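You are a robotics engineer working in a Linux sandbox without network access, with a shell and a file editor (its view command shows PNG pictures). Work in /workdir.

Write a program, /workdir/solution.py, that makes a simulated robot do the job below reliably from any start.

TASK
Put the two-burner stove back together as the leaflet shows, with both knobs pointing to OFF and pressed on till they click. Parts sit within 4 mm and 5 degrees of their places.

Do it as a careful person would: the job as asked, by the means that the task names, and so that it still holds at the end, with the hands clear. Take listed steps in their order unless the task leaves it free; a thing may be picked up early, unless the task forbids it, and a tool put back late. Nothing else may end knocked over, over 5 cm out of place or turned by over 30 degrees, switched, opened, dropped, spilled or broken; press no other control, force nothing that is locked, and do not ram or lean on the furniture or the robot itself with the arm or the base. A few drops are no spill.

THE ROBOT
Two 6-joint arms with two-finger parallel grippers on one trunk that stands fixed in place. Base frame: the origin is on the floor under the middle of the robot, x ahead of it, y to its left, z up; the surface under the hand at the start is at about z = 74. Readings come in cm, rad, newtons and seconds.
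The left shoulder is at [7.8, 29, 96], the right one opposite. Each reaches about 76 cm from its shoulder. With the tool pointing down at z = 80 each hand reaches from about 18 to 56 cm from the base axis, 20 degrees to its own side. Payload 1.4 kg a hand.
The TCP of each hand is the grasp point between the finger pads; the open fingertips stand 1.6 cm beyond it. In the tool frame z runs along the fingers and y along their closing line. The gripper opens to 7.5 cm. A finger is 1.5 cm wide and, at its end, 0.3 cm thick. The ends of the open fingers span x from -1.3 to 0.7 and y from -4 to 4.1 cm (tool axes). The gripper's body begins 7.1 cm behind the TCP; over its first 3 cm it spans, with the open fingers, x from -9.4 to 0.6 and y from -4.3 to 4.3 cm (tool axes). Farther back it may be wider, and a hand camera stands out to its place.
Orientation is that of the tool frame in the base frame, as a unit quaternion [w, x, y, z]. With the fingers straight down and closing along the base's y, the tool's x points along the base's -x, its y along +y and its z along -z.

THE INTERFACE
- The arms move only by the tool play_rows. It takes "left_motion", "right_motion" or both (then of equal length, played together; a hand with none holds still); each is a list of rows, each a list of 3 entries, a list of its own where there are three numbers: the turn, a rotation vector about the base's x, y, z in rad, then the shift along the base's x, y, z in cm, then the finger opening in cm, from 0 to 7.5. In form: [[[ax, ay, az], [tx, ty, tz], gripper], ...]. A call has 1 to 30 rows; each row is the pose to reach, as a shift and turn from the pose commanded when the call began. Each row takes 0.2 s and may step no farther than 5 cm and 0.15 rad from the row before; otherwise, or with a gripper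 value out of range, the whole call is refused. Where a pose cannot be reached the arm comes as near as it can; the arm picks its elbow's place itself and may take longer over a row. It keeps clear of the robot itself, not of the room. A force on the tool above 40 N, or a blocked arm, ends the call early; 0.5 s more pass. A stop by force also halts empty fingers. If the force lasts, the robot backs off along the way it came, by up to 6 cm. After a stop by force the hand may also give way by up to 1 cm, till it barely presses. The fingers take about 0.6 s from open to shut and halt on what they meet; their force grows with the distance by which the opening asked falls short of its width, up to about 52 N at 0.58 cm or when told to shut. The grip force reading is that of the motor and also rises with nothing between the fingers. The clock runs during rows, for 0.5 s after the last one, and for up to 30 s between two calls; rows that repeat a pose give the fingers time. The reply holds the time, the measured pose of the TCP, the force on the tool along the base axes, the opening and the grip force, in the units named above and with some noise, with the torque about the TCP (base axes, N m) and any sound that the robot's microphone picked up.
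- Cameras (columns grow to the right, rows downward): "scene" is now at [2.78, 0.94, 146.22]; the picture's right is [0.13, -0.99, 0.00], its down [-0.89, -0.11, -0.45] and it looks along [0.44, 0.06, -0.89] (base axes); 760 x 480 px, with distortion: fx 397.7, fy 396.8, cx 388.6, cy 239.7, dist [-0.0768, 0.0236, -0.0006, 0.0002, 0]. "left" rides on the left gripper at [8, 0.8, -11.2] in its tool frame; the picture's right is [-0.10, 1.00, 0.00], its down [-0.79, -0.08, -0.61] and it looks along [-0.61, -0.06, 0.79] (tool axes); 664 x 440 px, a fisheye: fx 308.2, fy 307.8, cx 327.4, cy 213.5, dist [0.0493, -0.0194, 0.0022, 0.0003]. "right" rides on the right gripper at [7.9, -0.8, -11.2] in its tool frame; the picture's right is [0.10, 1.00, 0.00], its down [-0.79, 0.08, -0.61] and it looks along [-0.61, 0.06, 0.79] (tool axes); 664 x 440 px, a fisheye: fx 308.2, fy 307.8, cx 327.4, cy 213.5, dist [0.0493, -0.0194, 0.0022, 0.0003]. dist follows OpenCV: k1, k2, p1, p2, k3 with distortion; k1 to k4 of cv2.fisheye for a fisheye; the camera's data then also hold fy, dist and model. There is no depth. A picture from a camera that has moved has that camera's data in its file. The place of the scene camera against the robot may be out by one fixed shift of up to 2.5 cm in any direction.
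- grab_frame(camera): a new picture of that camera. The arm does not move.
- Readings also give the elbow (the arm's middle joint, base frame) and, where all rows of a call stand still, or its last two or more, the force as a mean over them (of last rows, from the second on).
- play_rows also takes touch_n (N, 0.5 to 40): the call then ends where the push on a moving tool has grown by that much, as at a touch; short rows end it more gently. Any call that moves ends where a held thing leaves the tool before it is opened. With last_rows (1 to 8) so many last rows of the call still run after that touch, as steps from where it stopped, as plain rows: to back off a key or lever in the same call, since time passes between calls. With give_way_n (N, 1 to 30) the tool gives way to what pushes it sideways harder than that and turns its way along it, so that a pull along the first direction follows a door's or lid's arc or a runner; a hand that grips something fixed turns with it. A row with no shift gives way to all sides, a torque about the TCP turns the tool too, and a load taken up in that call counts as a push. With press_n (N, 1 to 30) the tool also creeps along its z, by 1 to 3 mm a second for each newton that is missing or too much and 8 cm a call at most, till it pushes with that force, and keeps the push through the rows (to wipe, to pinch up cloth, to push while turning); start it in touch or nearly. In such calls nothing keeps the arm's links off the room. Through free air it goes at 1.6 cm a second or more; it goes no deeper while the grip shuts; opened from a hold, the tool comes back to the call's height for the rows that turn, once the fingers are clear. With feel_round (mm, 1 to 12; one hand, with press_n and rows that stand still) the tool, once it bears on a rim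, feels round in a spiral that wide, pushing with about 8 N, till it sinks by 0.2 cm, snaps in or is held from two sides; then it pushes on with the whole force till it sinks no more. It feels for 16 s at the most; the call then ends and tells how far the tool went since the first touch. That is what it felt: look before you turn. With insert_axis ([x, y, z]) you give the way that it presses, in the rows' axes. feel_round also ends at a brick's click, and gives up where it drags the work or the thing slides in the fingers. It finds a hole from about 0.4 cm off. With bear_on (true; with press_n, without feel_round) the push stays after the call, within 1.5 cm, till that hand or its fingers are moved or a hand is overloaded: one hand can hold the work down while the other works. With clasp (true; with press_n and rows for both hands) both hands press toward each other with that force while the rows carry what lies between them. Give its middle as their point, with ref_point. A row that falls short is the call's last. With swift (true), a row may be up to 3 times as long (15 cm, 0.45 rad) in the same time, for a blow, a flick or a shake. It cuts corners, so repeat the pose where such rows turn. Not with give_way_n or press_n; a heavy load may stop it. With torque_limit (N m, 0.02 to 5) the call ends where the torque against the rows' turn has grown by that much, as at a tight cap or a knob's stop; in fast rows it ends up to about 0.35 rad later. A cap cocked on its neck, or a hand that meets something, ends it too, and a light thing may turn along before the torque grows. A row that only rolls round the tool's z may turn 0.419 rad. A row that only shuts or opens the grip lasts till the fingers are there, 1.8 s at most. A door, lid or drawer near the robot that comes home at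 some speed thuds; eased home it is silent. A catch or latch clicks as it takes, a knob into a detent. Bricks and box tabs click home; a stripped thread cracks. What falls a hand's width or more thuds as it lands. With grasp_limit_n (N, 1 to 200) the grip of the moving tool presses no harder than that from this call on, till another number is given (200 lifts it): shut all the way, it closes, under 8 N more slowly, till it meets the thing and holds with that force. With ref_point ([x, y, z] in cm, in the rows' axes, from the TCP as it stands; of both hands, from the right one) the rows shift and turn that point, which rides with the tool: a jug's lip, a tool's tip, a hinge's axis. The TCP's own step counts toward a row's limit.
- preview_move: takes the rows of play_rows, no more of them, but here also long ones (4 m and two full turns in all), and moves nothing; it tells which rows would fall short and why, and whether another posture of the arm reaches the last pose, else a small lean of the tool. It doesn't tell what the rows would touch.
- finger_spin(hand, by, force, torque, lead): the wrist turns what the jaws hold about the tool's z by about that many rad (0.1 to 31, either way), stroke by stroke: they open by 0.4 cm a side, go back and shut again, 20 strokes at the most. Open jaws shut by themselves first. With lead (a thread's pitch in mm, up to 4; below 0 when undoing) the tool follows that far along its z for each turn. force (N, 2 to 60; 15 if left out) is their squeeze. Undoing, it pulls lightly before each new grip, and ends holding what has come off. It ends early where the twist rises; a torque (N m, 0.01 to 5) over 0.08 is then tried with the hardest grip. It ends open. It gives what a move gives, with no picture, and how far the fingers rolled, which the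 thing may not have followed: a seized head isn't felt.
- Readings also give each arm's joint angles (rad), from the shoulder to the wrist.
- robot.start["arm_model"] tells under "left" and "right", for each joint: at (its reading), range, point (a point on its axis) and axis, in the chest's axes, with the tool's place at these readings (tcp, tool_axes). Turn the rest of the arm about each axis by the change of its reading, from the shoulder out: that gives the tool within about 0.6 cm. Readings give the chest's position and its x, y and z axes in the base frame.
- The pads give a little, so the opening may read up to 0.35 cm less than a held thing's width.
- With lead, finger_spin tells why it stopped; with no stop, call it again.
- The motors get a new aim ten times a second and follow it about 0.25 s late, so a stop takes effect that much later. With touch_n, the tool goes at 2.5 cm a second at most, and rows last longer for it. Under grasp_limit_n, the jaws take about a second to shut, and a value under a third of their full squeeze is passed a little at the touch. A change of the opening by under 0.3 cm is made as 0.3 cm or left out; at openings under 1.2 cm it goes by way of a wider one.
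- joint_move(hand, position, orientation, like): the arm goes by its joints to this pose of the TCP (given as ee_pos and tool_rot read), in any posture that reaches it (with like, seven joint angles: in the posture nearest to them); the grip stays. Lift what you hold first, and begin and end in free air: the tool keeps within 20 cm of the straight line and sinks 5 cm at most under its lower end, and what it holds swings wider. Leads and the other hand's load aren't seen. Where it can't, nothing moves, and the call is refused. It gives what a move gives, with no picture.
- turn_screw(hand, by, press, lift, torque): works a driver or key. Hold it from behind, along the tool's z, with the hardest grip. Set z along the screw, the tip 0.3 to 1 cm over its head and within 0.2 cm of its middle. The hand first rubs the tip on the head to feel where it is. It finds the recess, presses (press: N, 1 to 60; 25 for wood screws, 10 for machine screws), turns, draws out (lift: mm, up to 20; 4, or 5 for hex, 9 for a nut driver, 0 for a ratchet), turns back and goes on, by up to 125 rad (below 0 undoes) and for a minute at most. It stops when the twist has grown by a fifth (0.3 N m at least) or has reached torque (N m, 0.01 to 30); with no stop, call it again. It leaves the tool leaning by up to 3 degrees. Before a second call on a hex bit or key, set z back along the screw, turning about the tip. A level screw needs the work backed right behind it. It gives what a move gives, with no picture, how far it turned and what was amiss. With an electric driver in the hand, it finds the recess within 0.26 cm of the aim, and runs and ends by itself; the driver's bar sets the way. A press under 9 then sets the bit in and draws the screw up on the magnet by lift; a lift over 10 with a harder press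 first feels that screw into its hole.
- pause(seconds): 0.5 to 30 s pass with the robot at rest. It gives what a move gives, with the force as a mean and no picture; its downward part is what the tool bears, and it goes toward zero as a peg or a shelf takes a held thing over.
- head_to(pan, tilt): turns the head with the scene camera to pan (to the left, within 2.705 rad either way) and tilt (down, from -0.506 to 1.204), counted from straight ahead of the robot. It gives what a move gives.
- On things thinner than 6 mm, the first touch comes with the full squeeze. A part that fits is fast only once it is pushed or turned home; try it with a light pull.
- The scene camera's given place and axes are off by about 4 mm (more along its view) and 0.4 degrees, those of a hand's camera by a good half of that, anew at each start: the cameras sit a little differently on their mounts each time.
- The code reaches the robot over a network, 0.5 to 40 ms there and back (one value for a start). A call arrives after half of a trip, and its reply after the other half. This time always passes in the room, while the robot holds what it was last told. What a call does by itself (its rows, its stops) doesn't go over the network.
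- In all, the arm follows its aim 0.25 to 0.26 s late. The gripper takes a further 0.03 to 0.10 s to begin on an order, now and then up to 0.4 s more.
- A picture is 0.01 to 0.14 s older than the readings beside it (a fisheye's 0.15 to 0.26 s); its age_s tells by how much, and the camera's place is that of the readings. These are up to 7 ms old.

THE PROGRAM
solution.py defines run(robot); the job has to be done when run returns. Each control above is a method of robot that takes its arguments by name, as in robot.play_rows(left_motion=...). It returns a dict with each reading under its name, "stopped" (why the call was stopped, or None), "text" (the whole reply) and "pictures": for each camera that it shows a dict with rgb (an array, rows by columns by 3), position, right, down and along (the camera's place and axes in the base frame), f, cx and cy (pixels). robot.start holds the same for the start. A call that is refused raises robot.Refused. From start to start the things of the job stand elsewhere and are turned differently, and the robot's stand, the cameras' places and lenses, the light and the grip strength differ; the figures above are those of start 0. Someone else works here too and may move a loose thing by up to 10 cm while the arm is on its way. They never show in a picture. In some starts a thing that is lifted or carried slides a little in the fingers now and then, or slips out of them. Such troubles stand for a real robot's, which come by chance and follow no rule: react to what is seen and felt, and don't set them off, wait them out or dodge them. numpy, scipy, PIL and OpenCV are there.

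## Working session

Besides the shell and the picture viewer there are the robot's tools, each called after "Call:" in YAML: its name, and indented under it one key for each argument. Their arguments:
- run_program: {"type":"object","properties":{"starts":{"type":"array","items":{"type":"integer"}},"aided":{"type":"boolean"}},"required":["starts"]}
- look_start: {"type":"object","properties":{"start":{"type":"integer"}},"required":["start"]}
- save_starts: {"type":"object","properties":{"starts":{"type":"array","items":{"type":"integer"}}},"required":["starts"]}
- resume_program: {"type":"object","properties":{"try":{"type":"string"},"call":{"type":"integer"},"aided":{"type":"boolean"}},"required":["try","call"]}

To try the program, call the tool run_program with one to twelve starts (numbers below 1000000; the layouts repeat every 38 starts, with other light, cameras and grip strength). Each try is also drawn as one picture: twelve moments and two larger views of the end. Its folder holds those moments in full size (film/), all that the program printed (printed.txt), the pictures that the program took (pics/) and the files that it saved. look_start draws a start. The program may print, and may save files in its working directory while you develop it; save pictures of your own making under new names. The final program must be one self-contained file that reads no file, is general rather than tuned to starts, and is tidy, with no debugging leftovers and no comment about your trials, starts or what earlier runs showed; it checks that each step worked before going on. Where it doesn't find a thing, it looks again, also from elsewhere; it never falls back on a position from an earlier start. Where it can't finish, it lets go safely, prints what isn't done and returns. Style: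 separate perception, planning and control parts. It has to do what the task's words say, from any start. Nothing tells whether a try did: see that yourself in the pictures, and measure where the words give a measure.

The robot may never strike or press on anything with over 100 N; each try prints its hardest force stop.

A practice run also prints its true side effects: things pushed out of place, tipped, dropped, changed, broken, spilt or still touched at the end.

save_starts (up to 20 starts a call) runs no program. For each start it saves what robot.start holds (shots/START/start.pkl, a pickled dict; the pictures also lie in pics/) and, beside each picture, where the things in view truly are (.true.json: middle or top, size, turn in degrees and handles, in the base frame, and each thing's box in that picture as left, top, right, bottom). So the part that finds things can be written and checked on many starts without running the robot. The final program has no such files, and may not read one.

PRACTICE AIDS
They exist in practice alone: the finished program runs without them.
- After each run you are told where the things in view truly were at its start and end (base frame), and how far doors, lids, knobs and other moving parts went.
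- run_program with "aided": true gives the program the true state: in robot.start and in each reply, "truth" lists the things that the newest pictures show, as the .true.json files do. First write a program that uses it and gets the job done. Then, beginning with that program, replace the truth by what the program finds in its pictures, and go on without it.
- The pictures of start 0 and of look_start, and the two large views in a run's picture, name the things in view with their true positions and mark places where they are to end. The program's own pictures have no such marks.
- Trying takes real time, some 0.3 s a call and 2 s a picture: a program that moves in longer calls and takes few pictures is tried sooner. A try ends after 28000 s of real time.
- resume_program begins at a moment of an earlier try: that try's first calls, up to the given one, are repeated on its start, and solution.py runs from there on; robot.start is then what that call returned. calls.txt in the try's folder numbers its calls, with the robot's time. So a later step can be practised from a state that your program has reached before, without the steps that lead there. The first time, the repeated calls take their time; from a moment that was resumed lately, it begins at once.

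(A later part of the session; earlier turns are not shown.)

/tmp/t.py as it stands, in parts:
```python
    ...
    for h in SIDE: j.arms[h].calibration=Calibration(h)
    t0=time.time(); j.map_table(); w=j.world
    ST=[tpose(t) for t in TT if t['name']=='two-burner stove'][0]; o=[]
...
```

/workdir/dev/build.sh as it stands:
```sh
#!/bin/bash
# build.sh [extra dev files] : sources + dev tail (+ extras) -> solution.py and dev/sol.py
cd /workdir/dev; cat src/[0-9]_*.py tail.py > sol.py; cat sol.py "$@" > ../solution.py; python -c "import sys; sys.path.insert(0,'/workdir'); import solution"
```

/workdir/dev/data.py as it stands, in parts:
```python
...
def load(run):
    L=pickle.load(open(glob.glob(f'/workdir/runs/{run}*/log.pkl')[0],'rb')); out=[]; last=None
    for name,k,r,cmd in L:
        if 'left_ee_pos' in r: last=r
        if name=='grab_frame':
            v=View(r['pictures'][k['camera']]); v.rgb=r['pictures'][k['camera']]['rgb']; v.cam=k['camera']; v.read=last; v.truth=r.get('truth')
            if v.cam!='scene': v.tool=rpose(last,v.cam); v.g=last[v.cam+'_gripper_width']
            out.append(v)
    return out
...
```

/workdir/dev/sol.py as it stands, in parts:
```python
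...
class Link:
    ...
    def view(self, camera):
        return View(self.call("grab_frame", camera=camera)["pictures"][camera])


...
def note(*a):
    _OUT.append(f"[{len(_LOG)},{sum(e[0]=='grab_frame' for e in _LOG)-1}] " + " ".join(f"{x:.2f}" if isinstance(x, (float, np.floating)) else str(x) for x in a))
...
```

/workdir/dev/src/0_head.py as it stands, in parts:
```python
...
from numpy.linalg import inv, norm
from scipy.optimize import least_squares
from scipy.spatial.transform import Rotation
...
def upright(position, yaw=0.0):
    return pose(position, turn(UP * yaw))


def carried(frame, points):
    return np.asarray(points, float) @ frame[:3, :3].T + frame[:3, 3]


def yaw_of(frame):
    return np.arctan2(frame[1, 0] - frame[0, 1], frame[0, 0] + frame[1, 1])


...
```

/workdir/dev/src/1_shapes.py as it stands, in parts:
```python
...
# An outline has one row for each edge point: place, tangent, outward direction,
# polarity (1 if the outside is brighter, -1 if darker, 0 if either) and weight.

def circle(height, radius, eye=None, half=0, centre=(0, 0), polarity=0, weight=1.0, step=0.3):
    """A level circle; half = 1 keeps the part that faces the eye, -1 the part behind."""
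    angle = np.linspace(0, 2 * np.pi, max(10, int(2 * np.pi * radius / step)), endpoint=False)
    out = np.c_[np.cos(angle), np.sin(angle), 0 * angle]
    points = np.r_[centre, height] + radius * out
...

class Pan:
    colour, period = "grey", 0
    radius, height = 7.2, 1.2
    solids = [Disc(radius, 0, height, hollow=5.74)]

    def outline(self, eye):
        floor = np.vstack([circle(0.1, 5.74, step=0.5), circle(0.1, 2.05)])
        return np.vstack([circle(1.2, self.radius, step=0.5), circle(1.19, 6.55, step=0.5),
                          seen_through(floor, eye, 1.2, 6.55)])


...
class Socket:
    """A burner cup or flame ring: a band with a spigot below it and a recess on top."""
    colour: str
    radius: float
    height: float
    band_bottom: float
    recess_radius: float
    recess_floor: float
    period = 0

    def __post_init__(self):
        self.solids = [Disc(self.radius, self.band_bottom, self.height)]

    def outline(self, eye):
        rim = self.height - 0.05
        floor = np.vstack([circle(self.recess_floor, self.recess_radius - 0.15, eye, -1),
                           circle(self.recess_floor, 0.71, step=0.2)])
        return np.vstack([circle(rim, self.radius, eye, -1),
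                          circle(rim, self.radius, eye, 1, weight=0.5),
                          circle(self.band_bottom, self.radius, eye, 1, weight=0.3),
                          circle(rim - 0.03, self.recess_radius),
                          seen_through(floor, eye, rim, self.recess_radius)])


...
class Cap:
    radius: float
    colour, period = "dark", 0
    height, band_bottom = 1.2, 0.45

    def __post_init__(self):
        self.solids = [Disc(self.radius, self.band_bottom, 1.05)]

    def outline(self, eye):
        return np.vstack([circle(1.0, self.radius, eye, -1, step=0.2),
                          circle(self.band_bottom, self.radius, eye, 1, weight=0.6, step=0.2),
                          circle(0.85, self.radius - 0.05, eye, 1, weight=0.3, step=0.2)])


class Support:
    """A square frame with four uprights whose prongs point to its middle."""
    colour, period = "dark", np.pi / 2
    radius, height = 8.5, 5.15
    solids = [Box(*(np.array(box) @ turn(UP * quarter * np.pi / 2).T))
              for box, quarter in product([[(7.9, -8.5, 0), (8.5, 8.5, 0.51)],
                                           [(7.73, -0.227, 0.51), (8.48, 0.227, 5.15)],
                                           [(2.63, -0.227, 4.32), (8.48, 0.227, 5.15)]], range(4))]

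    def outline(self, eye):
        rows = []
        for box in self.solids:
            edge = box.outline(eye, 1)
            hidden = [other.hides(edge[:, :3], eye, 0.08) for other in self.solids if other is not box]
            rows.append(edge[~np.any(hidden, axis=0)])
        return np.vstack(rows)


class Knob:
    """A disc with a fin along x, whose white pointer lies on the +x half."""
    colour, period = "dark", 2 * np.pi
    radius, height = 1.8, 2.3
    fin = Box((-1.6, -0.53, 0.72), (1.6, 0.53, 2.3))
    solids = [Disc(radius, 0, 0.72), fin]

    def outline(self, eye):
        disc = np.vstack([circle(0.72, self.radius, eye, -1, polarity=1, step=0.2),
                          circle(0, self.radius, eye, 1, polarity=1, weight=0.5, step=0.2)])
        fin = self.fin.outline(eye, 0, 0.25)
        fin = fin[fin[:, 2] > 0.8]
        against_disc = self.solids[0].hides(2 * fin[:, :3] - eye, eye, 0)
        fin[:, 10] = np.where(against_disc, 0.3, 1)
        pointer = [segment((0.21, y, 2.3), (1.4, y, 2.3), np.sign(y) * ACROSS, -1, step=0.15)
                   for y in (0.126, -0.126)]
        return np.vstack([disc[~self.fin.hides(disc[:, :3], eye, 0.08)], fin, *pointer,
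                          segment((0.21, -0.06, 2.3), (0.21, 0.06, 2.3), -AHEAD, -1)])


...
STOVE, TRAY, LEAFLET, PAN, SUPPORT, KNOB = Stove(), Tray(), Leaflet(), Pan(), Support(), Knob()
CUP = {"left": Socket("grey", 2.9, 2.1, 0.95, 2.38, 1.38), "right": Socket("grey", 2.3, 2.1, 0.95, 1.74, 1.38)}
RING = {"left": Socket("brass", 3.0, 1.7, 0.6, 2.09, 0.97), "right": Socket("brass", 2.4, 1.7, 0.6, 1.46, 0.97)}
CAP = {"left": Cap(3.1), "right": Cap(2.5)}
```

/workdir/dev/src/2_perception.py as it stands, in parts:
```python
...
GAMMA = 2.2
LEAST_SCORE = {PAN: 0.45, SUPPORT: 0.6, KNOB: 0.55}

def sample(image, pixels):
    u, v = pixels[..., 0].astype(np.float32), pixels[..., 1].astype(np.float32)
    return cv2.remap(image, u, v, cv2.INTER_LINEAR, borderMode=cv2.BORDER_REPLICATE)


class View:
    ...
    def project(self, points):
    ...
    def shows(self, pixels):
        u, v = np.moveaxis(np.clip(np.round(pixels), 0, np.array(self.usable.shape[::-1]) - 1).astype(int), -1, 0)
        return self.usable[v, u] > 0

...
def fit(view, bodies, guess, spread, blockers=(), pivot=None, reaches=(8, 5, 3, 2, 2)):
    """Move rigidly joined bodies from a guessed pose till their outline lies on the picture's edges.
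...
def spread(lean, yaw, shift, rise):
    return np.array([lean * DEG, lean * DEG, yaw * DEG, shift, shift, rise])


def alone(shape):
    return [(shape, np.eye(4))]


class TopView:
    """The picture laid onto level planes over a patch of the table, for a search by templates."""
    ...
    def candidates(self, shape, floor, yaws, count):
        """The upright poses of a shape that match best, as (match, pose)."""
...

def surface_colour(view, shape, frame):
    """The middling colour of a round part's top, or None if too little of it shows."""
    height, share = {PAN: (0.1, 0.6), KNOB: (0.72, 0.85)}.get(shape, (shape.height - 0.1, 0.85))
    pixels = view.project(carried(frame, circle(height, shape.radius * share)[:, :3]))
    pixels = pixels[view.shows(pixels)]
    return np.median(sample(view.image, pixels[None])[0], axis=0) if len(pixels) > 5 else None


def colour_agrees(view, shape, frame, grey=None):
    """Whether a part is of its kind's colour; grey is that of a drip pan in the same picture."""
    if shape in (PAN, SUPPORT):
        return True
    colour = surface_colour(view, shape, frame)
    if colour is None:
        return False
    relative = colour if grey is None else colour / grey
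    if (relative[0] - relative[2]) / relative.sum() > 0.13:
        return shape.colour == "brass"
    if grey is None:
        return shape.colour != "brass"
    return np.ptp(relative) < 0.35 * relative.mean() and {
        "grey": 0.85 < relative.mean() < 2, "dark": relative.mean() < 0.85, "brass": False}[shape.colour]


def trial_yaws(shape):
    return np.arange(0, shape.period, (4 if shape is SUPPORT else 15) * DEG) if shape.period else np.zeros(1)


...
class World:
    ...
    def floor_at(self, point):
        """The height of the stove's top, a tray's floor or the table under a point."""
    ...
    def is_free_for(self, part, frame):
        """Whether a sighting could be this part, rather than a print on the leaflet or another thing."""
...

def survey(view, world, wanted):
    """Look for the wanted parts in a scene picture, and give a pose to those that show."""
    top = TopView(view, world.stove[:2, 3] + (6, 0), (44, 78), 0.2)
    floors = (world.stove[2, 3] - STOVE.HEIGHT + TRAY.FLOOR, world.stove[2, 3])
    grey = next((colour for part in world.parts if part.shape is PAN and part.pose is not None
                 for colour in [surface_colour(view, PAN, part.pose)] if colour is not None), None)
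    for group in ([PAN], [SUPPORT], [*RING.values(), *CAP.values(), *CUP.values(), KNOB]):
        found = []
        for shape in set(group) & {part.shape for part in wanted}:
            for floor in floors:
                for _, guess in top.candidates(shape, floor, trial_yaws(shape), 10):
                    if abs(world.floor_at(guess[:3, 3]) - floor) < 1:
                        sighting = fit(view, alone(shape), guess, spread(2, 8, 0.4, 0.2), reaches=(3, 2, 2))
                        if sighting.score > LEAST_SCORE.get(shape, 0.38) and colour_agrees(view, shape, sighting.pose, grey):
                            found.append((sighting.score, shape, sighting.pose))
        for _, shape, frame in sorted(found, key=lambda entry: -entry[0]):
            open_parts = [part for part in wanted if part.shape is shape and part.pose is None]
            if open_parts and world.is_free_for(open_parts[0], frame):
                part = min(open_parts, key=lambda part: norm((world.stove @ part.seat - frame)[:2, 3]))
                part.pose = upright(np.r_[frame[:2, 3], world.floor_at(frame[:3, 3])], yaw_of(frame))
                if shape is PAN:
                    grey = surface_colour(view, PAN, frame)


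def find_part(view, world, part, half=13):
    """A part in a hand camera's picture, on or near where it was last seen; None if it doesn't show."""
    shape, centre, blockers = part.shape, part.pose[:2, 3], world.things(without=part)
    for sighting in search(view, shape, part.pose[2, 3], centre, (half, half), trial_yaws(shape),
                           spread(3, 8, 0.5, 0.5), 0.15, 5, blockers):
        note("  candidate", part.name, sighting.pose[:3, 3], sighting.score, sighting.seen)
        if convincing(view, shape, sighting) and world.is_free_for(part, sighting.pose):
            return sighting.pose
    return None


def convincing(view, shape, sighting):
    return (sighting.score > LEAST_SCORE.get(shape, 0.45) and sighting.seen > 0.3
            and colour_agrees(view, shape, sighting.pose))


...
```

View /tmp/a.png

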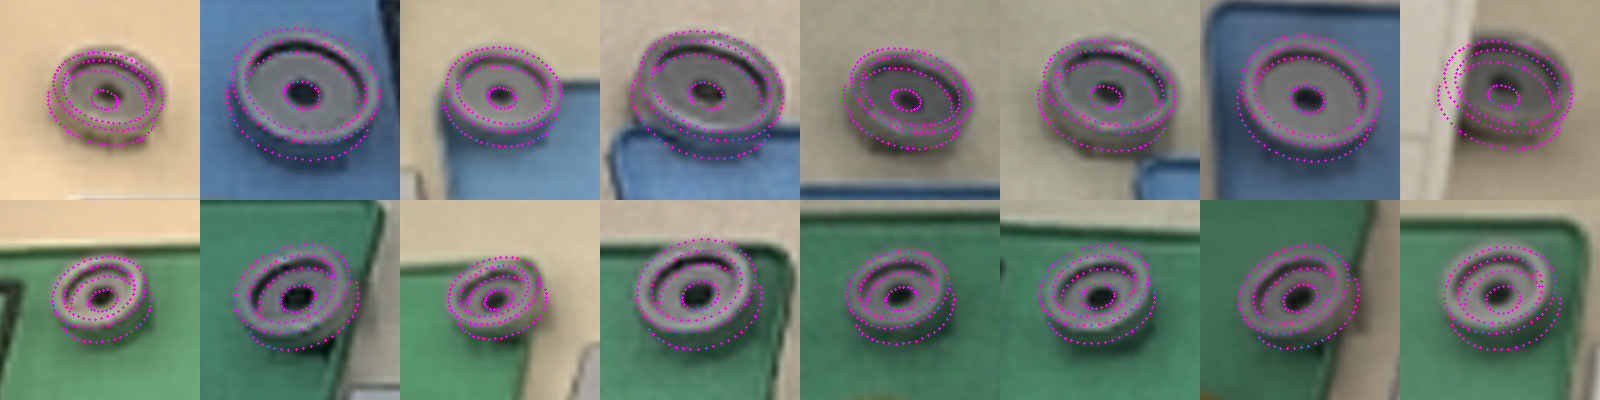

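```bash
cd /workdir/dev; python - <<'E'
s=open('src/2_perception.py').read()
a=s.index('def surface_colour'); b=s.index('def trial_yaws')
s=s[:a]+'''def surface_colour(view, shape, frame):
    """The middling colour of a round part's top, or None if too little of it shows."""
    height, share = {PAN: (0.1, 0.6), KNOB: (0.72, 0.6)}.get(shape, (shape.height - 0.1, 0.88))
    pixels = view.project(carried(frame, circle(height, shape.radius * share)[:, :3]))
    pixels = pixels[view.shows(pixels)]
    return np.median(sample(view.image, pixels[None])[0], axis=0) + 1 if len(pixels) > 5 else None


def colour_mismatch(view, shape, frame, grey=None):
    """How unlike its kind a small part's colour is; grey is that of a drip pan in the same picture."""
    if shape in (PAN, SUPPORT):
        return 0.0
    colour = surface_colour(view, shape, frame)
    if colour is None:
        return 1.0
    if grey is None:
        return float(((colour[0] - colour[2]) / colour.sum() > 0.14) != (shape.colour is BRASS))
    miss = np.log(colour / grey / shape.colour)
    return norm(miss - miss.mean()) * (0.4 if shape.colour is BRASS else 1) + max(abs(miss.mean()) - 0.25, 0)


'''+s[b:]
a=s.index('def survey'); b=s.index('def find_part')
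s=s[:a]+'''def survey(view, world, wanted):
    """Look for the wanted parts in a scene picture, and give a pose to those that show."""
    top = TopView(view, world.stove[:2, 3] + (6, 0), (44, 78), 0.2)
    floors = (world.stove[2, 3] - STOVE.HEIGHT + TRAY.FLOOR, world.stove[2, 3])
    for group in ([PAN], [SUPPORT], [*RING.values(), *CAP.values(), *CUP.values(), KNOB]):
        parts = [part for part in wanted if part.shape in group]
        greys = [surface_colour(view, PAN, part.pose) for part in world.parts if part.shape is PAN and part.pose is not None]
        greys = [grey for grey in greys if grey is not None]
        spots = []      # for each place where something shows: {shape: (worth, pose)}
        for shape, floor in product(dict.fromkeys(part.shape for part in parts), floors):
            for _, guess in top.candidates(shape, floor, trial_yaws(shape), 12):
                if abs(world.floor_at(guess[:3, 3]) - floor) > 1 or not world.is_free_for(parts[0], guess):
                    continue
                sighting = fit(view, alone(shape), guess, spread(2, 8, 0.4, 0.2), reaches=(3, 2, 2))
                worth = (sighting.score - LEAST_SCORE.get(shape, 0.3)
                         - 0.5 * colour_mismatch(view, shape, sighting.pose, np.mean(greys, axis=0) if greys else None))
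                if worth > 0:
                    spot = next((spot for spot in spots for _, frame in spot.values()
                                 if norm((frame - sighting.pose)[:2, 3]) < max(shape.radius, 3)), None)
                    if spot is None:
                        spots.append(spot := {})
                    if worth > spot.get(shape, (0,))[0]:
                        spot[shape] = worth, sighting.pose
        worths = np.zeros((len(parts), len(spots)))
        for (i, part), (j, spot) in product(enumerate(parts), enumerate(spots)):
            if part.shape in spot:
                worth, frame = spot[part.shape]
                worths[i, j] = 1 + worth - 1e-4 * norm((world.stove @ part.seat - frame)[:2, 3])
        for i, j in zip(*linear_sum_assignment(worths, maximize=True)):
            if worths[i, j] > 0:
                frame = spots[j][parts[i].shape][1]
                note("survey", parts[i].name, frame[:2, 3], worths[i, j] - 1, np.sort(worths[i])[::-1][:4] - 1)
                parts[i].pose = upright(np.r_[frame[:2, 3], world.floor_at(frame[:3, 3])], yaw_of(frame))


'''+s[b:]
s=s.replace("and colour_agrees(view, shape, sighting.pose))","and colour_mismatch(view, shape, sighting.pose) < 0.5)")
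s=s.replace("LEAST_SCORE = {PAN: 0.45, SUPPORT: 0.6, KNOB: 0.55}","LEAST_SCORE = {PAN: 0.45, SUPPORT: 0.6, KNOB: 0.5, CAP[\"left\"]: 0.5, CAP[\"right\"]: 0.5}")
open('src/2_perception.py','w').write(s)
s=open('src/0_head.py').read().replace('import least_squares','import linear_sum_assignment'); open('src/0_head.py','w').write(s)
s=open('src/1_shapes.py').read()
s=s.replace('''# polarity (1 if the outside is brighter, -1 if darker, 0 if either) and weight.
''','''# polarity (1 if the outside is brighter, -1 if darker, 0 if either) and weight.
# A colour is red, green and blue as multiples of a drip pan's.

ALLOY, BRASS, ENAMEL, BLACK = (1.3, 1.3, 1.3), (1.5, 1.25, 0.6), (0.6, 0.65, 0.65), (0.4, 0.42, 0.42)

''')
s=s.replace('''class Pan:
    colour, period = "grey", 0''','''class Pan:
    period = 0''').replace('colour: str','colour: tuple').replace('colour, period = "dark", 0','colour, period = ENAMEL, 0').replace('colour, period = "dark", np.pi / 2','period = np.pi / 2').replace('colour, period = "dark", 2 * np.pi','colour, period = BLACK, 2 * np.pi').replace('"grey"','ALLOY').replace('"brass"','BRASS')
open('src/1_shapes.py','w').write(s)
E
./build.sh; sed -i 's/^    t0=time.time()$/    print("   ",*[x.split("survey")[1].split("]",1)[1].split("]")[0].replace("  "," ") +"]" for x in sol._OUT if "survey" in x]); sol._OUT.clear(); t0=time.time()/' /tmp/t.py; python /tmp/t.py
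```

```text
007_start4 15.6 [0.1, 0.2, 68.0, 68.3, 0.0, 0.4, 0.2, 0.1, 0.2, 0.1, 0.1, 0.1]
     0.19 [0.19 0.19]  0.19 [0.19 0.19]  0.32 [0.32 0.32]  0.32 [0.32 0.32]  0.18 [ 0.24 0.18 0.14 -1. ]  0.16 [0.18 0.16 0.03 0. ]  0.40 [0.4 0.03 0.03 0.01]  0.34 [0.34 0.18 0.15 0.09]  0.18 [ 0.18 -1.  -1.  -1. ]  0.18 [ 0.18 -1.  -1.  -1. ]  0.19 [ 0.28 0.19 -1.  -1. ]  0.28 [ 0.28 0.19 -1.  -1. ]
   lpan:l t8 c1.0 | rpan:r t8 c0.9 | lcup:l t27 c1.5 | small burner cup NONE | lring:l t8 c0.6 | sring:r t8 c0.9 | lcap:r t32 c1.8 | scap:l t40 c2.6 | lsupport:l t15 c0.5 | rsupport:r t15 c0.6 | lknob:l t0 c3.0 | rknob:r t15 c0.5* | rknob:l t8 c0.9 4.4
007_start7 13.6 [0.1, 0.1, 0.0, 0.1, 0.1, 0.1, 0.1, 0.1, 0.1, 0.1, 0.1, 0.1]
     0.19 [0.28 0.19]  0.28 [0.28 0.19]  0.31 [0.33 0.31]  0.33 [0.33 0.31]  0.20 [ 0.2  0.13 0.09 -1. ]  0.31 [0.31 0.25 0.13 0.03]  0.42 [ 0.42 0.01 -1.  -1. ]  0.47 [0.47 0.17 0.16 0.12]  0.26 [ 0.26 -1.  -1.  -1. ]  0.18 [ 0.18 0.07 -1.  -1. ]  0.03 [ 0.29 0.03 -1.  -1. ]  0.29 [ 0.29 0.03 -1.  -1. ]
   lpan:l t0 c0.9 | rpan:r t8 c1.0 | lcup:r t21 c1.0* | lcup:l t8 c0.1 | scup:l t21 c0.8 | lring:l t8 c0.1 | sring:r t15 c0.6 | lcap:l t43 c3.6 | scap:l t15 c0.4 | lsupport:l t27 c1.3 | rsupport:r t15 c0.5 | lknob:l t0 c0.8 | rknob:r t8 c0.5 4.0
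007_start8 12.0 [0.4, 0.3, 59.7, 59.6, 0.3, 0.3, 0.2, 0.3, 0.3, 0.3, 0.4, 0.3]
     0.15 [0.16 0.15]  0.16 [0.16 0.14]  0.32 [0.32 0.31]  0.31 [0.31 0.31]  0.14 [ 0.21 0.18 0.14 -1. ]  0.24 [0.24 0.09 0.07 0.03]  0.33 [ 0.33 0.03 0.02 -1. ]  0.28 [0.28 0.18 0.16 0.11]  0.21 [ 0.21 -1.  -1.  -1. ]  0.19 [ 0.19 -1.  -1.  -1. ]  0.29 [ 0.29 0.23 -1.  -1. ]  0.23 [ 0.29 0.23 -1.  -1. ]
   lpan:l t8 c0.9 | rpan:r t15 c1.3 | lcup:l t36 c2.3 | small burner cup NONE | lring:l t15 c0.6 | sring:r t21 c2.1 | lcap:r t8 c1.2* | lcap:l t8 c1.3 | scap:l t27 c1.2 | lsupport:l t32 c1.7 | rsupport:r t21 c0.9 | lknob:l t0 c1.2 | rknob:r t8 c0.6 5.5
007_start12 13.5 [0.2, 0.1, 0.3, 0.1, 0.1, 0.1, 0.1, 0.1, 0.2, 0.1, 0.2, 0.1]
     0.26 [0.29 0.26]  0.30 [0.3 0.26]  0.31 [0.31 0.31]  0.31 [0.31 0.31]  0.19 [ 0.19 0.12 0.09 -1. ]  0.35 [ 0.35 0.17 0.  -1. ]  0.44 [0.44 0.14 0.03 0.01]  0.38 [0.38 0.16 0.14 0.09]  0.24 [ 0.24 0.02 -1.  -1. ]  0.16 [ 0.16 -1.  -1.  -1. ]  0.28 [ 0.31 0.28 -1.  -1. ]  0.31 [ 0.31 0.28 -1.  -1. ]
   lpan:l t0 c0.9 | rpan:r t0 c0.9 | lcup:r t27 c2.6 | scup:l t27 c3.7 | lring:l t8 c0.2 | sring:r t8 c0.2 | lcap:r t21 c1.2 | scap:l t36 c2.8 | lsupport:l t8 c0.3 | rsupport:r t8 c0.3 | lknob:l t0 c2.8 | rknob:r t8 c0.3* | rknob:l t8 c0.7 4.3
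007_start15 13.9 [0.3, 0.3, 0.6, 0.2, 0.2, 0.1, 0.2, 0.2, 0.0, 0.4, 0.3, 0.2]
     0.17 [0.18 0.17]  0.18 [0.18 0.17]  0.30 [0.31 0.3 ]  0.32 [0.32 0.3 ]  0.14 [ 0.14 0.14 0.05 -1. ]  0.21 [ 0.21 0.1  0.02 -1. ]  0.36 [ 0.36 0.06 -1.  -1. ]  0.35 [0.35 0.19 0.17 0.01]  0.20 [ 0.2 -1. -1. -1. ]  0.15 [ 0.15 -1.  -1.  -1. ]  0.22 [ 0.25 0.22 -1.  -1. ]  0.25 [ 0.25 0.22 -1.  -1. ]
   lpan:l t8 c1.2 | rpan:r t8 c1.0 | large burner cup NONE | scup:l t27 c1.2* | scup:r t8 c0.3 | lring:l t15 c0.6 | sring:r t15 c0.4 | lcap:r t27 c1.4 | scap:l t8 c1.2* | scap:r t15 c1.4 | lsupport:l t15 c0.6 | rsupport:r t27 c1.2 | lknob:l t8 c0.7 | rknob:r t0 c0.3 6.8
007_start16 14.0 [0.8, 0.3, 0.4, 0.5, 0.2, 0.1, 0.4, 0.2, 0.2, 0.2, 0.3, 0.2]
     0.07 [0.21 0.07]  0.21 [0.21 0.07]  0.31 [0.31 0.3 ]  0.30 [0.3 0.3]  0.20 [ 0.2  0.11 -1.  -1. ]  0.24 [ 0.24 0.19 -1.  -1. ]  0.38 [ 0.38 0.12 0.07 -1. ]  0.22 [0.22 0.2 0.18 0.04]  0.16 [ 0.16 -1.  -1.  -1. ]  0.19 [ 0.19 -1.  -1.  -1. ]  0.10 [ 0.27 0.1 -1.  -1. ]  0.27 [ 0.27 0.1 -1.  -1. ]
   lpan:l t15 c1.2 | rpan:r t8 c1.0 | large burner cup NONE | scup:l t36 c2.1* | scup:r t15 c0.4 | lring:l t21 c1.5 | small flame ring NONE | lcap:r t36 c2.7 | scap:l t8 c1.1* | scap:r t15 c1.4 | lsupport:l t21 c1.2 | rsupport:r t27 c1.3 | lknob:l t8 c1.2 | rknob:r t0 c0.2 8.5
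007_start20 15.0 [0.1, 0.1, 0.4, 0.2, 0.1, 0.1, 0.2, 0.1, 0.1, 0.1, 0.1, 0.0]
     0.13 [0.3 0.13]  0.30 [0.3 0.12]  0.30 [0.31 0.3 ]  0.31 [0.31 0.3 ]  0.14 [ 0.14 0.13 0.13 -1. ]  0.26 [0.26 0.22 0.05 0.05]  0.37 [ 0.37 -0.  -1.  -1. ]  0.33 [0.33 0.17 0.13 0.09]  0.19 [ 0.19 -1.  -1.  -1. ]  0.14 [ 0.14 -0.  -1.  -1. ]  0.26 [ 0.26 0.24 -1.  -1. ]  0.24 [ 0.26 0.24 -1.  -1. ]
   lpan:l t0 c0.8 | rpan:r t8 c0.9 | lcup:r t43 c3.7 | scup:l t8 c0.2 | lring:l t0 c0.1 | sring:r t8 c0.2 | lcap:r t43 c3.4 | scap:l t8 c0.2 | lsupport:l t15 c0.5 | rsupport:r t8 c0.4 | lknob:l t0 c0.1 | rknob:r t0 c0.5 3.4
007_start25 15.6 [0.2, 0.1, 0.3, 0.5, 0.3, 0.4, 0.0, 0.2, 0.3, 0.1, 0.2, 0.0]
     0.21 [0.21 0.19]  0.19 [0.2 0.19]  0.30 [0.31 0.3 ]  0.32 [0.32 0.29]  0.12 [0.16 0.14 0.12 0.08]  0.33 [ 0.33 0.14 -1.  -1. ]  0.39 [ 0.39 0.03 -1.  -1. ]  0.32 [0.32 0.2 0.15 0.04]  0.17 [ 0.17 -1.  -1.  -1. ]  0.17 [ 0.17 -1.  -1.  -1. ]  0.23 [ 0.24 0.23 -1.  -1. ]  0.24 [ 0.24 0.23 -1.  -1. ]
   lpan:l t8 c1.0 | rpan:r t0 c0.9 | large burner cup NONE | scup:l t40 c3.9 | lring:l t8 c0.2 | sring:r t15 c0.4 | lcap:r t15 c0.6 | scap:l t40 c2.8 | lsupport:l t8 c0.3 | rsupport:r t15 c0.5 | lknob:l t0 c0.4 | rknob:r t0 c1.5 3.8
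```

```bash
cd /workdir/dev; python - <<'E'
s=open('src/1_shapes.py').read()
s=s.replace("circle(self.recess_floor, self.recess_radius - 0.15, eye, -1),","circle(self.recess_floor, self.recess_radius - 0.15, eye, -1, weight=0.4),")
s=s.replace("return np.vstack([circle(rim, self.radius, eye, -1),\n                          circle(rim, self.radius, eye, 1, weight=0.5),","return np.vstack([circle(rim, self.radius, eye, -1, step=0.15),\n                          circle(rim, self.radius, eye, 1, weight=0.5),")
s=s.replace("circle(self.band_bottom, self.radius, eye, 1, weight=0.3),\n                          circle(rim - 0.03, self.recess_radius),","circle(self.band_bottom, self.radius, eye, 1, weight=0.2),\n                          circle(rim - 0.03, self.recess_radius, weight=0.5),")
s=s.replace("circle(self.recess_floor, 0.71, step=0.2)])","circle(self.recess_floor, 0.71, step=0.12)])")
open('src/1_shapes.py','w').write(s)
E
./build.sh; python /tmp/t2.py | grep start
```

```text
007_start4 l cup 0.66/0.57 s cup 0.54/0.69 lring 0.80/0.58 sring 0.47/0.82 l cap 0.77/0.48 s cap 0.47/0.75
007_start7 l cup 0.49/0.74 s cup 0.42/0.72 lring 0.82/0.49 sring 0.42/0.87 l cap 0.81/0.42 s cap 0.47/0.76
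007_start8 l cup 0.67/0.64 s cup 0.54/0.56 lring 0.78/0.55 sring 0.47/0.81 l cap 0.82/0.48 s cap 0.51/0.79
007_start12 l cup 0.69/0.49 s cup 0.47/0.75 lring 0.80/0.49 sring 0.41/0.84 l cap 0.78/0.45 s cap 0.49/0.71
007_start15 l cup 0.66/0.51 s cup 0.46/0.63 lring 0.78/0.50 sring 0.41/0.82 l cap 0.80/0.47 s cap 0.46/0.71
007_start16 l cup 0.68/0.51 s cup 0.49/0.72 lring 0.79/0.51 sring 0.45/0.64 l cap 0.77/0.45 s cap 0.48/0.76
007_start20 l cup 0.48/0.68 s cup 0.42/0.71 lring 0.77/0.49 sring 0.37/0.81 l cap 0.78/0.44 s cap 0.43/0.73
007_start25 l cup 0.59/0.55 s cup 0.47/0.76 lring 0.78/0.49 sring 0.40/0.80 l cap 0.75/0.45 s cap 0.43/0.73
```

Call:
run_program:
  starts: [0]
  aided: true

```text
start 0: the program ran to its end; ended at 198 s after 115 calls; force stops 0; side effects: none; picture: runs/008_start0/film.png
truly, at the start (base frame, cm): two-burner stove middle [38.4, 7.1, 77.7], turned -93.0 degrees; drip pan middle [30.8, 56.3, 75.0], turned -177.0 degrees; large burner cup middle [58.2, -26.7, 75.4], turned 15.0 degrees; large flame ring middle [47.2, 38.1, 75.2], turned 119.0 degrees; large burner cap middle [37.6, -24.6, 75.0], turned -91.0 degrees; pan support middle [51.7, 55.8, 77.0], turned -90.0 degrees; drip pan middle [32.3, -40.4, 75.0], turned -91.0 degrees; small burner cup middle [58.1, 41.2, 75.4], turned -5.0 degrees; small flame ring middle [46.8, -24.8, 75.2], turned -91.0 degrees; small burner cap middle [38.0, 40.0, 75.0], turned -90.0 degrees; pan support middle [51.1, -40.6, 77.0], turned -91.0 degrees; stove knob middle [28.8, 40.0, 75.5], turned -55.0 degrees; stove knob middle [26.7, -28.7, 75.5], turned 8.0 degrees; blue stove tray middle [42.2, -35.1, 74.6], turned -91.0 degrees; stove leaflet middle [69.8, 11.0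, 87.3], turned -85.0 degrees
truly, at the end (base frame, cm): two-burner stove middle [38.4, 7.1, 77.7], turned -93.0 degrees; drip pan middle [32.3, 53.6, 75.0], turned -172.0 degrees; large burner cup middle [58.2, -26.7, 75.4], turned 15.0 degrees; large flame ring middle [47.2, 38.1, 75.2], turned 119.0 degrees; large burner cap middle [37.6, -24.6, 75.0], turned -91.0 degrees; pan support middle [51.7, 55.8, 77.0], turned -90.0 degrees; drip pan middle [32.3, -40.4, 75.0], turned -91.0 degrees; small burner cup middle [58.1, 41.2, 75.4], turned -5.0 degrees; small flame ring middle [46.8, -24.8, 75.2], turned -91.0 degrees; small burner cap middle [38.0, 40.0, 75.0], turned -90.0 degrees; pan support middle [51.1, -40.6, 77.0], turned -91.0 degrees; stove knob middle [28.8, 40.0, 75.5], turned -55.0 degrees; stove knob middle [26.7, -28.7, 75.5], turned 8.0 degrees; green stove tray middle [42.7, 50.4, 74.6], turned -90.0 degrees; roti cloth middle [45.6, 78.1, 75.3], its own corners [[38.0, 78.6, 74.1], [45.6, 82.8, 74.1], [58.2, 83.2, 74.1], [46.9, 73.1, 74.1]], 30% lying open; blue stove tray middle [42.2, -35.1, 74.6], turned -91.0 degrees
Not done: the left drip pan won't go into its place
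```

```bash
cd /workdir; cat runs/008_start0/notes.txt | cut -c1-220 | sed -n '25,90p'; cat > dev/mont.py <<'E'
import cv2,numpy as np,sys,glob,pickle
# usage: mont.py run cols scale crop(x0,y0,x1,y1|-) ids...   (ids = picture numbers as in notes.txt)
run,cols,sc,crop=sys.argv[1],int(sys.argv[2]),float(sys.argv[3]),sys.argv[4]
L=pickle.load(open(glob.glob(f'/workdir/runs/{run}*/log.pkl')[0],'rb'))
P=[(k['camera'],r['pictures'][k['camera']]['rgb']) for n,k,r,_ in L if n=='grab_frame']
ims=[]
for i in sys.argv[5:]:
    cam,im=P[int(i)]; im=im[...,::-1]
    im=np.ascontiguousarray(im[::-1,::-1]) if cam!='scene' else cv2.resize(im,(664,440))
    if crop!='-':
        x0,y0,x1,y1=map(int,crop.split(',')); im=im[y0:y1,x0:x1]
    im=cv2.resize(im,None,fx=sc,fy=sc,interpolation=cv2.INTER_CUBIC if sc>1 else cv2.INTER_AREA)
    cv2.putText(im,i,(5,18),0,0.6,(0,255,255),2); ims.append(im)
while len(ims)%cols: ims.append(ims[0]*0)
cv2.imwrite('/tmp/a.png',np.vstack([np.hstack(ims[i:i+cols]) for i in range(0,len(ims),cols)]))
E
python dev/mont.py 008 2 1 - 9 10 11 12
```

```text
[5,0]   travel [29.02 18.47 95.28] top 98.98 [-0.26 -0.2  -0.17  0.04  0.09  0.12] None
[6,1] calibrate left 0.81 [ 1.05 -2.06  0.43 -1.05 -1.13  1.36]
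[7,1]   travel [31.69 12.31 92.28] top 96.75 [-0.32  0.22 -0.16 -0.12 -0.09 -0.02] None
[8,2] calibrate left 0.76 [ 0.01 -0.09 -0.06 -0.15 -0.03  0.11]
[9,2]   travel [31.24 22.35 92.28] top 92.35 [-0.1  -0.01  0.3   0.1  -0.01 -0.02] None
[10,3] calibrate left 0.80 [ 1.86  0.95  0.41  0.01 -0.41 -0.21]
[11,3]   travel [28.69 12.48 92.28] top 92.28 [-0.09  0.36 -0.43  0.04  0.1   0.06] None
[12,4] calibrate left 0.78 [ 0.   -0.14 -0.07  0.23 -0.04 -0.2 ]
[15,4]   travel [27.69 -5.5  95.28] top 99.02 [ 0.08  0.24 -0.18 -0.16 -0.02 -0.  ] None
[16,5] calibrate right 0.80 [-1.91 -0.15  1.33 -0.89 -1.44  0.88]
[17,5]   travel [31.02  0.33 92.28] top 96.15 [ 0.05  0.1   0.23 -0.09 -0.08  0.04] None
[18,6] calibrate right 0.77 [-0.44 -0.    0.26  0.1  -0.29 -0.02]
[19,6]   travel [29.47 -9.6  92.28] top 92.29 [ 0.26  0.32 -0.45 -0.05  0.13 -0.01] None
[20,7] calibrate right 0.77 [-1.03  0.34 -0.27  0.06 -0.09 -0.02]
[21,7]   travel [28.02  0.5  92.28] top 92.30 [-0.01  0.16  0.15 -0.02 -0.05 -0.02] None
[22,8] calibrate right 0.80 [-0.21 -0.2  -0.08  0.03 -0.11 -0.17]
[22,8] == left drip pan left final cost 0.82 tilt 0.00 yaws 34.18 -33.18
[25,8]   travel [33.35 49.6  83.43] top 100.23 [ 0.21 -0.07 -0.13  0.01  0.08 -0.  ] None
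[26,9]   candidate left drip pan [29.62 55.72 75.3 ] 0.80 0.91
[30,10]   follow Pan [ 0.03 -0.06 -0.02  0.13  0.07  0.5 ] 0.76 0.87
[30,10]   at hover [ 0.06  0.04 -0.14 -0.06 -0.05 -0.55]
[33,10]   down [ 0.02 -0.22 -0.13  0.05 -0.05 -0.08] None
[34,10]   width 0.92 1.30 52.00
[35,10]    !! play_rows stopped in row 2 (left hand): the held thing left the tool; the commanded pose is now the measured one ['stopped in row 2 (left hand): the held thing left the tool; the commanded pose is now the m
[36,11]   follow Pan [-0.43  4.02  0.   -0.4   0.26 -0.28] 0.33 0.88
[36,11]   lifted stopped in row 2 (left hand): the held thing left the tool; the commanded pose is now the measured one 0.00
[38,11]   travel [36.52 12.52 86.38] top 86.38 [-0.18  0.06  0.36  0.06  0.   -0.06] None
[39,12]   follow Pan [-0.01 -1.74  0.01 -0.17 -0.15 -0.06] 0.08 0.83
[39,12]   stove [-0.4   0.21 -0.02 -0.01 -0.13  0.05] 0.73 0.49
[39,12]   servo [-0.22  0.15 -0.38 -0.03 -0.15 -0.97]
[41,13]   follow Pan [-0.27  1.01 -0.    0.01  0.06  0.15] 0.10 0.83
[41,13]   stove [-0.24 -0.01 -0.3  -0.02 -0.18 -0.04] 0.69 0.50
[41,13]   servo [-0.05 -0.07 -0.09  0.   -0.06 -0.15]
[42,13]   down [-0.1  -0.01  0.09 -0.1   0.01 -0.07] None [-1.1, 0.5, 1.2]
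[45,14]   stove [-0.15  0.09 -0.06 -0.09 -0.14  0.28] 0.68 0.69
[45,14]   follow Pan [ 0.21 -1.58  0.    0.21  0.01 -0.09] 0.10 0.89
[48,15] survey left drip pan [29.42 55.75] 0.22 [0.22]
[48,15] == left drip pan left final cost 0.83 tilt 0.00 yaws 43.36 -33.18
[49,15]   travel [33.87 51.02 83.43] top 100.13 [ 0.19 -0.02 -0.47 -0.14  0.08  0.2 ] None
[50,16]   candidate left drip pan [29.3  56.47 75.48] 0.85 0.91
[52,17]   follow Pan [-0.03 -0.03 -0.02 -0.09  0.15 -0.04] 0.77 0.86
[52,17]   at hover [ 0.19 -0.01  0.    0.09 -0.22  0.16]
[57,17]   down [ 0.27 -0.2  -0.1   0.06  0.06  0.07] None
[58,17]   width 1.50 1.30 51.30
[59,17]    !! play_rows stopped in row 3 (left hand): the held thing left the tool; the commanded pose is now the measured one ['stopped in row 3 (left hand): the held thing left the tool; the commanded pose is now the m
[60,18]   follow Pan [ 0.66 -0.14 -0.    0.12 -0.17  0.17] 0.14 0.82
[60,18]   lifted stopped in row 3 (left hand): the held thing left the tool; the commanded pose is now the measured one 0.00
[62,18]   travel [36.6  12.46 86.23] top 86.23 [-0.2   0.26  0.36  0.05 -0.09 -0.03] None
[63,19]   follow Pan [-1.35 -1.2   0.02 -0.22 -0.08  0.08] 0.08 0.82
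[63,19]   stove [-0.41  0.09  0.08  0.05 -0.1   0.02] 0.73 0.49
[63,19]   servo [-0.21 -0.17 -0.29  0.03 -0.02 -1.  ]
[68,20]   follow Pan [ 1.06 -0.61  0.01  0.04  0.09  0.03] 0.09 0.84
[68,20]   stove [-0.42  0.12  0.17  0.08 -0.07  0.03] 0.72 0.50
[68,20]   servo [-0.16  0.08  0.17 -0.01 -0.02  0.01]
[69,20]   down [ 0.16 -0.08 -0.17  0.03 -0.02  0.21] None [-0.7, 0.9, 1.1]
[72,21]   stove [-0.15  0.01  0.06 -0.02 -0.07  0.29] 0.69 0.69
[72,21]   follow Pan [ 0.16 -1.27  0.    0.21  0.02 -0.11] 0.10 0.90
[75,22] survey left drip pan [29.67 54.68] 0.24 [0.24]
[75,22] == left drip pan left final cost 0.83 tilt 0.00 yaws 31.30 -33.18
[76,22]   travel [33.04 49.12 83.43] top 100.29 [ 0.37  0.23  0.35 -0.18  0.1  -0.01] None
[77,23]   candidate left drip pan [29.55 55.45 75.34] 0.79 0.90
[80,24]   follow Pan [-0.12  0.03 -0.01  0.1  -0.08  0.37] 0.76 0.86
[80,24]   at hover [-0.05  0.04 -0.02 -0.1   0.06 -0.38]
[85,24]   down [-0.05  0.03 -0.24  0.05 -0.08  0.  ] None
[86,24]   width 1.02 1.30 52.10
[87,24]    !! play_rows stopped in row 2 (left hand): the held thing left the tool; the commanded pose is now the measured one ['stopped in row 2 (left hand): the held thing left the tool; the commanded pose is now the m
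```

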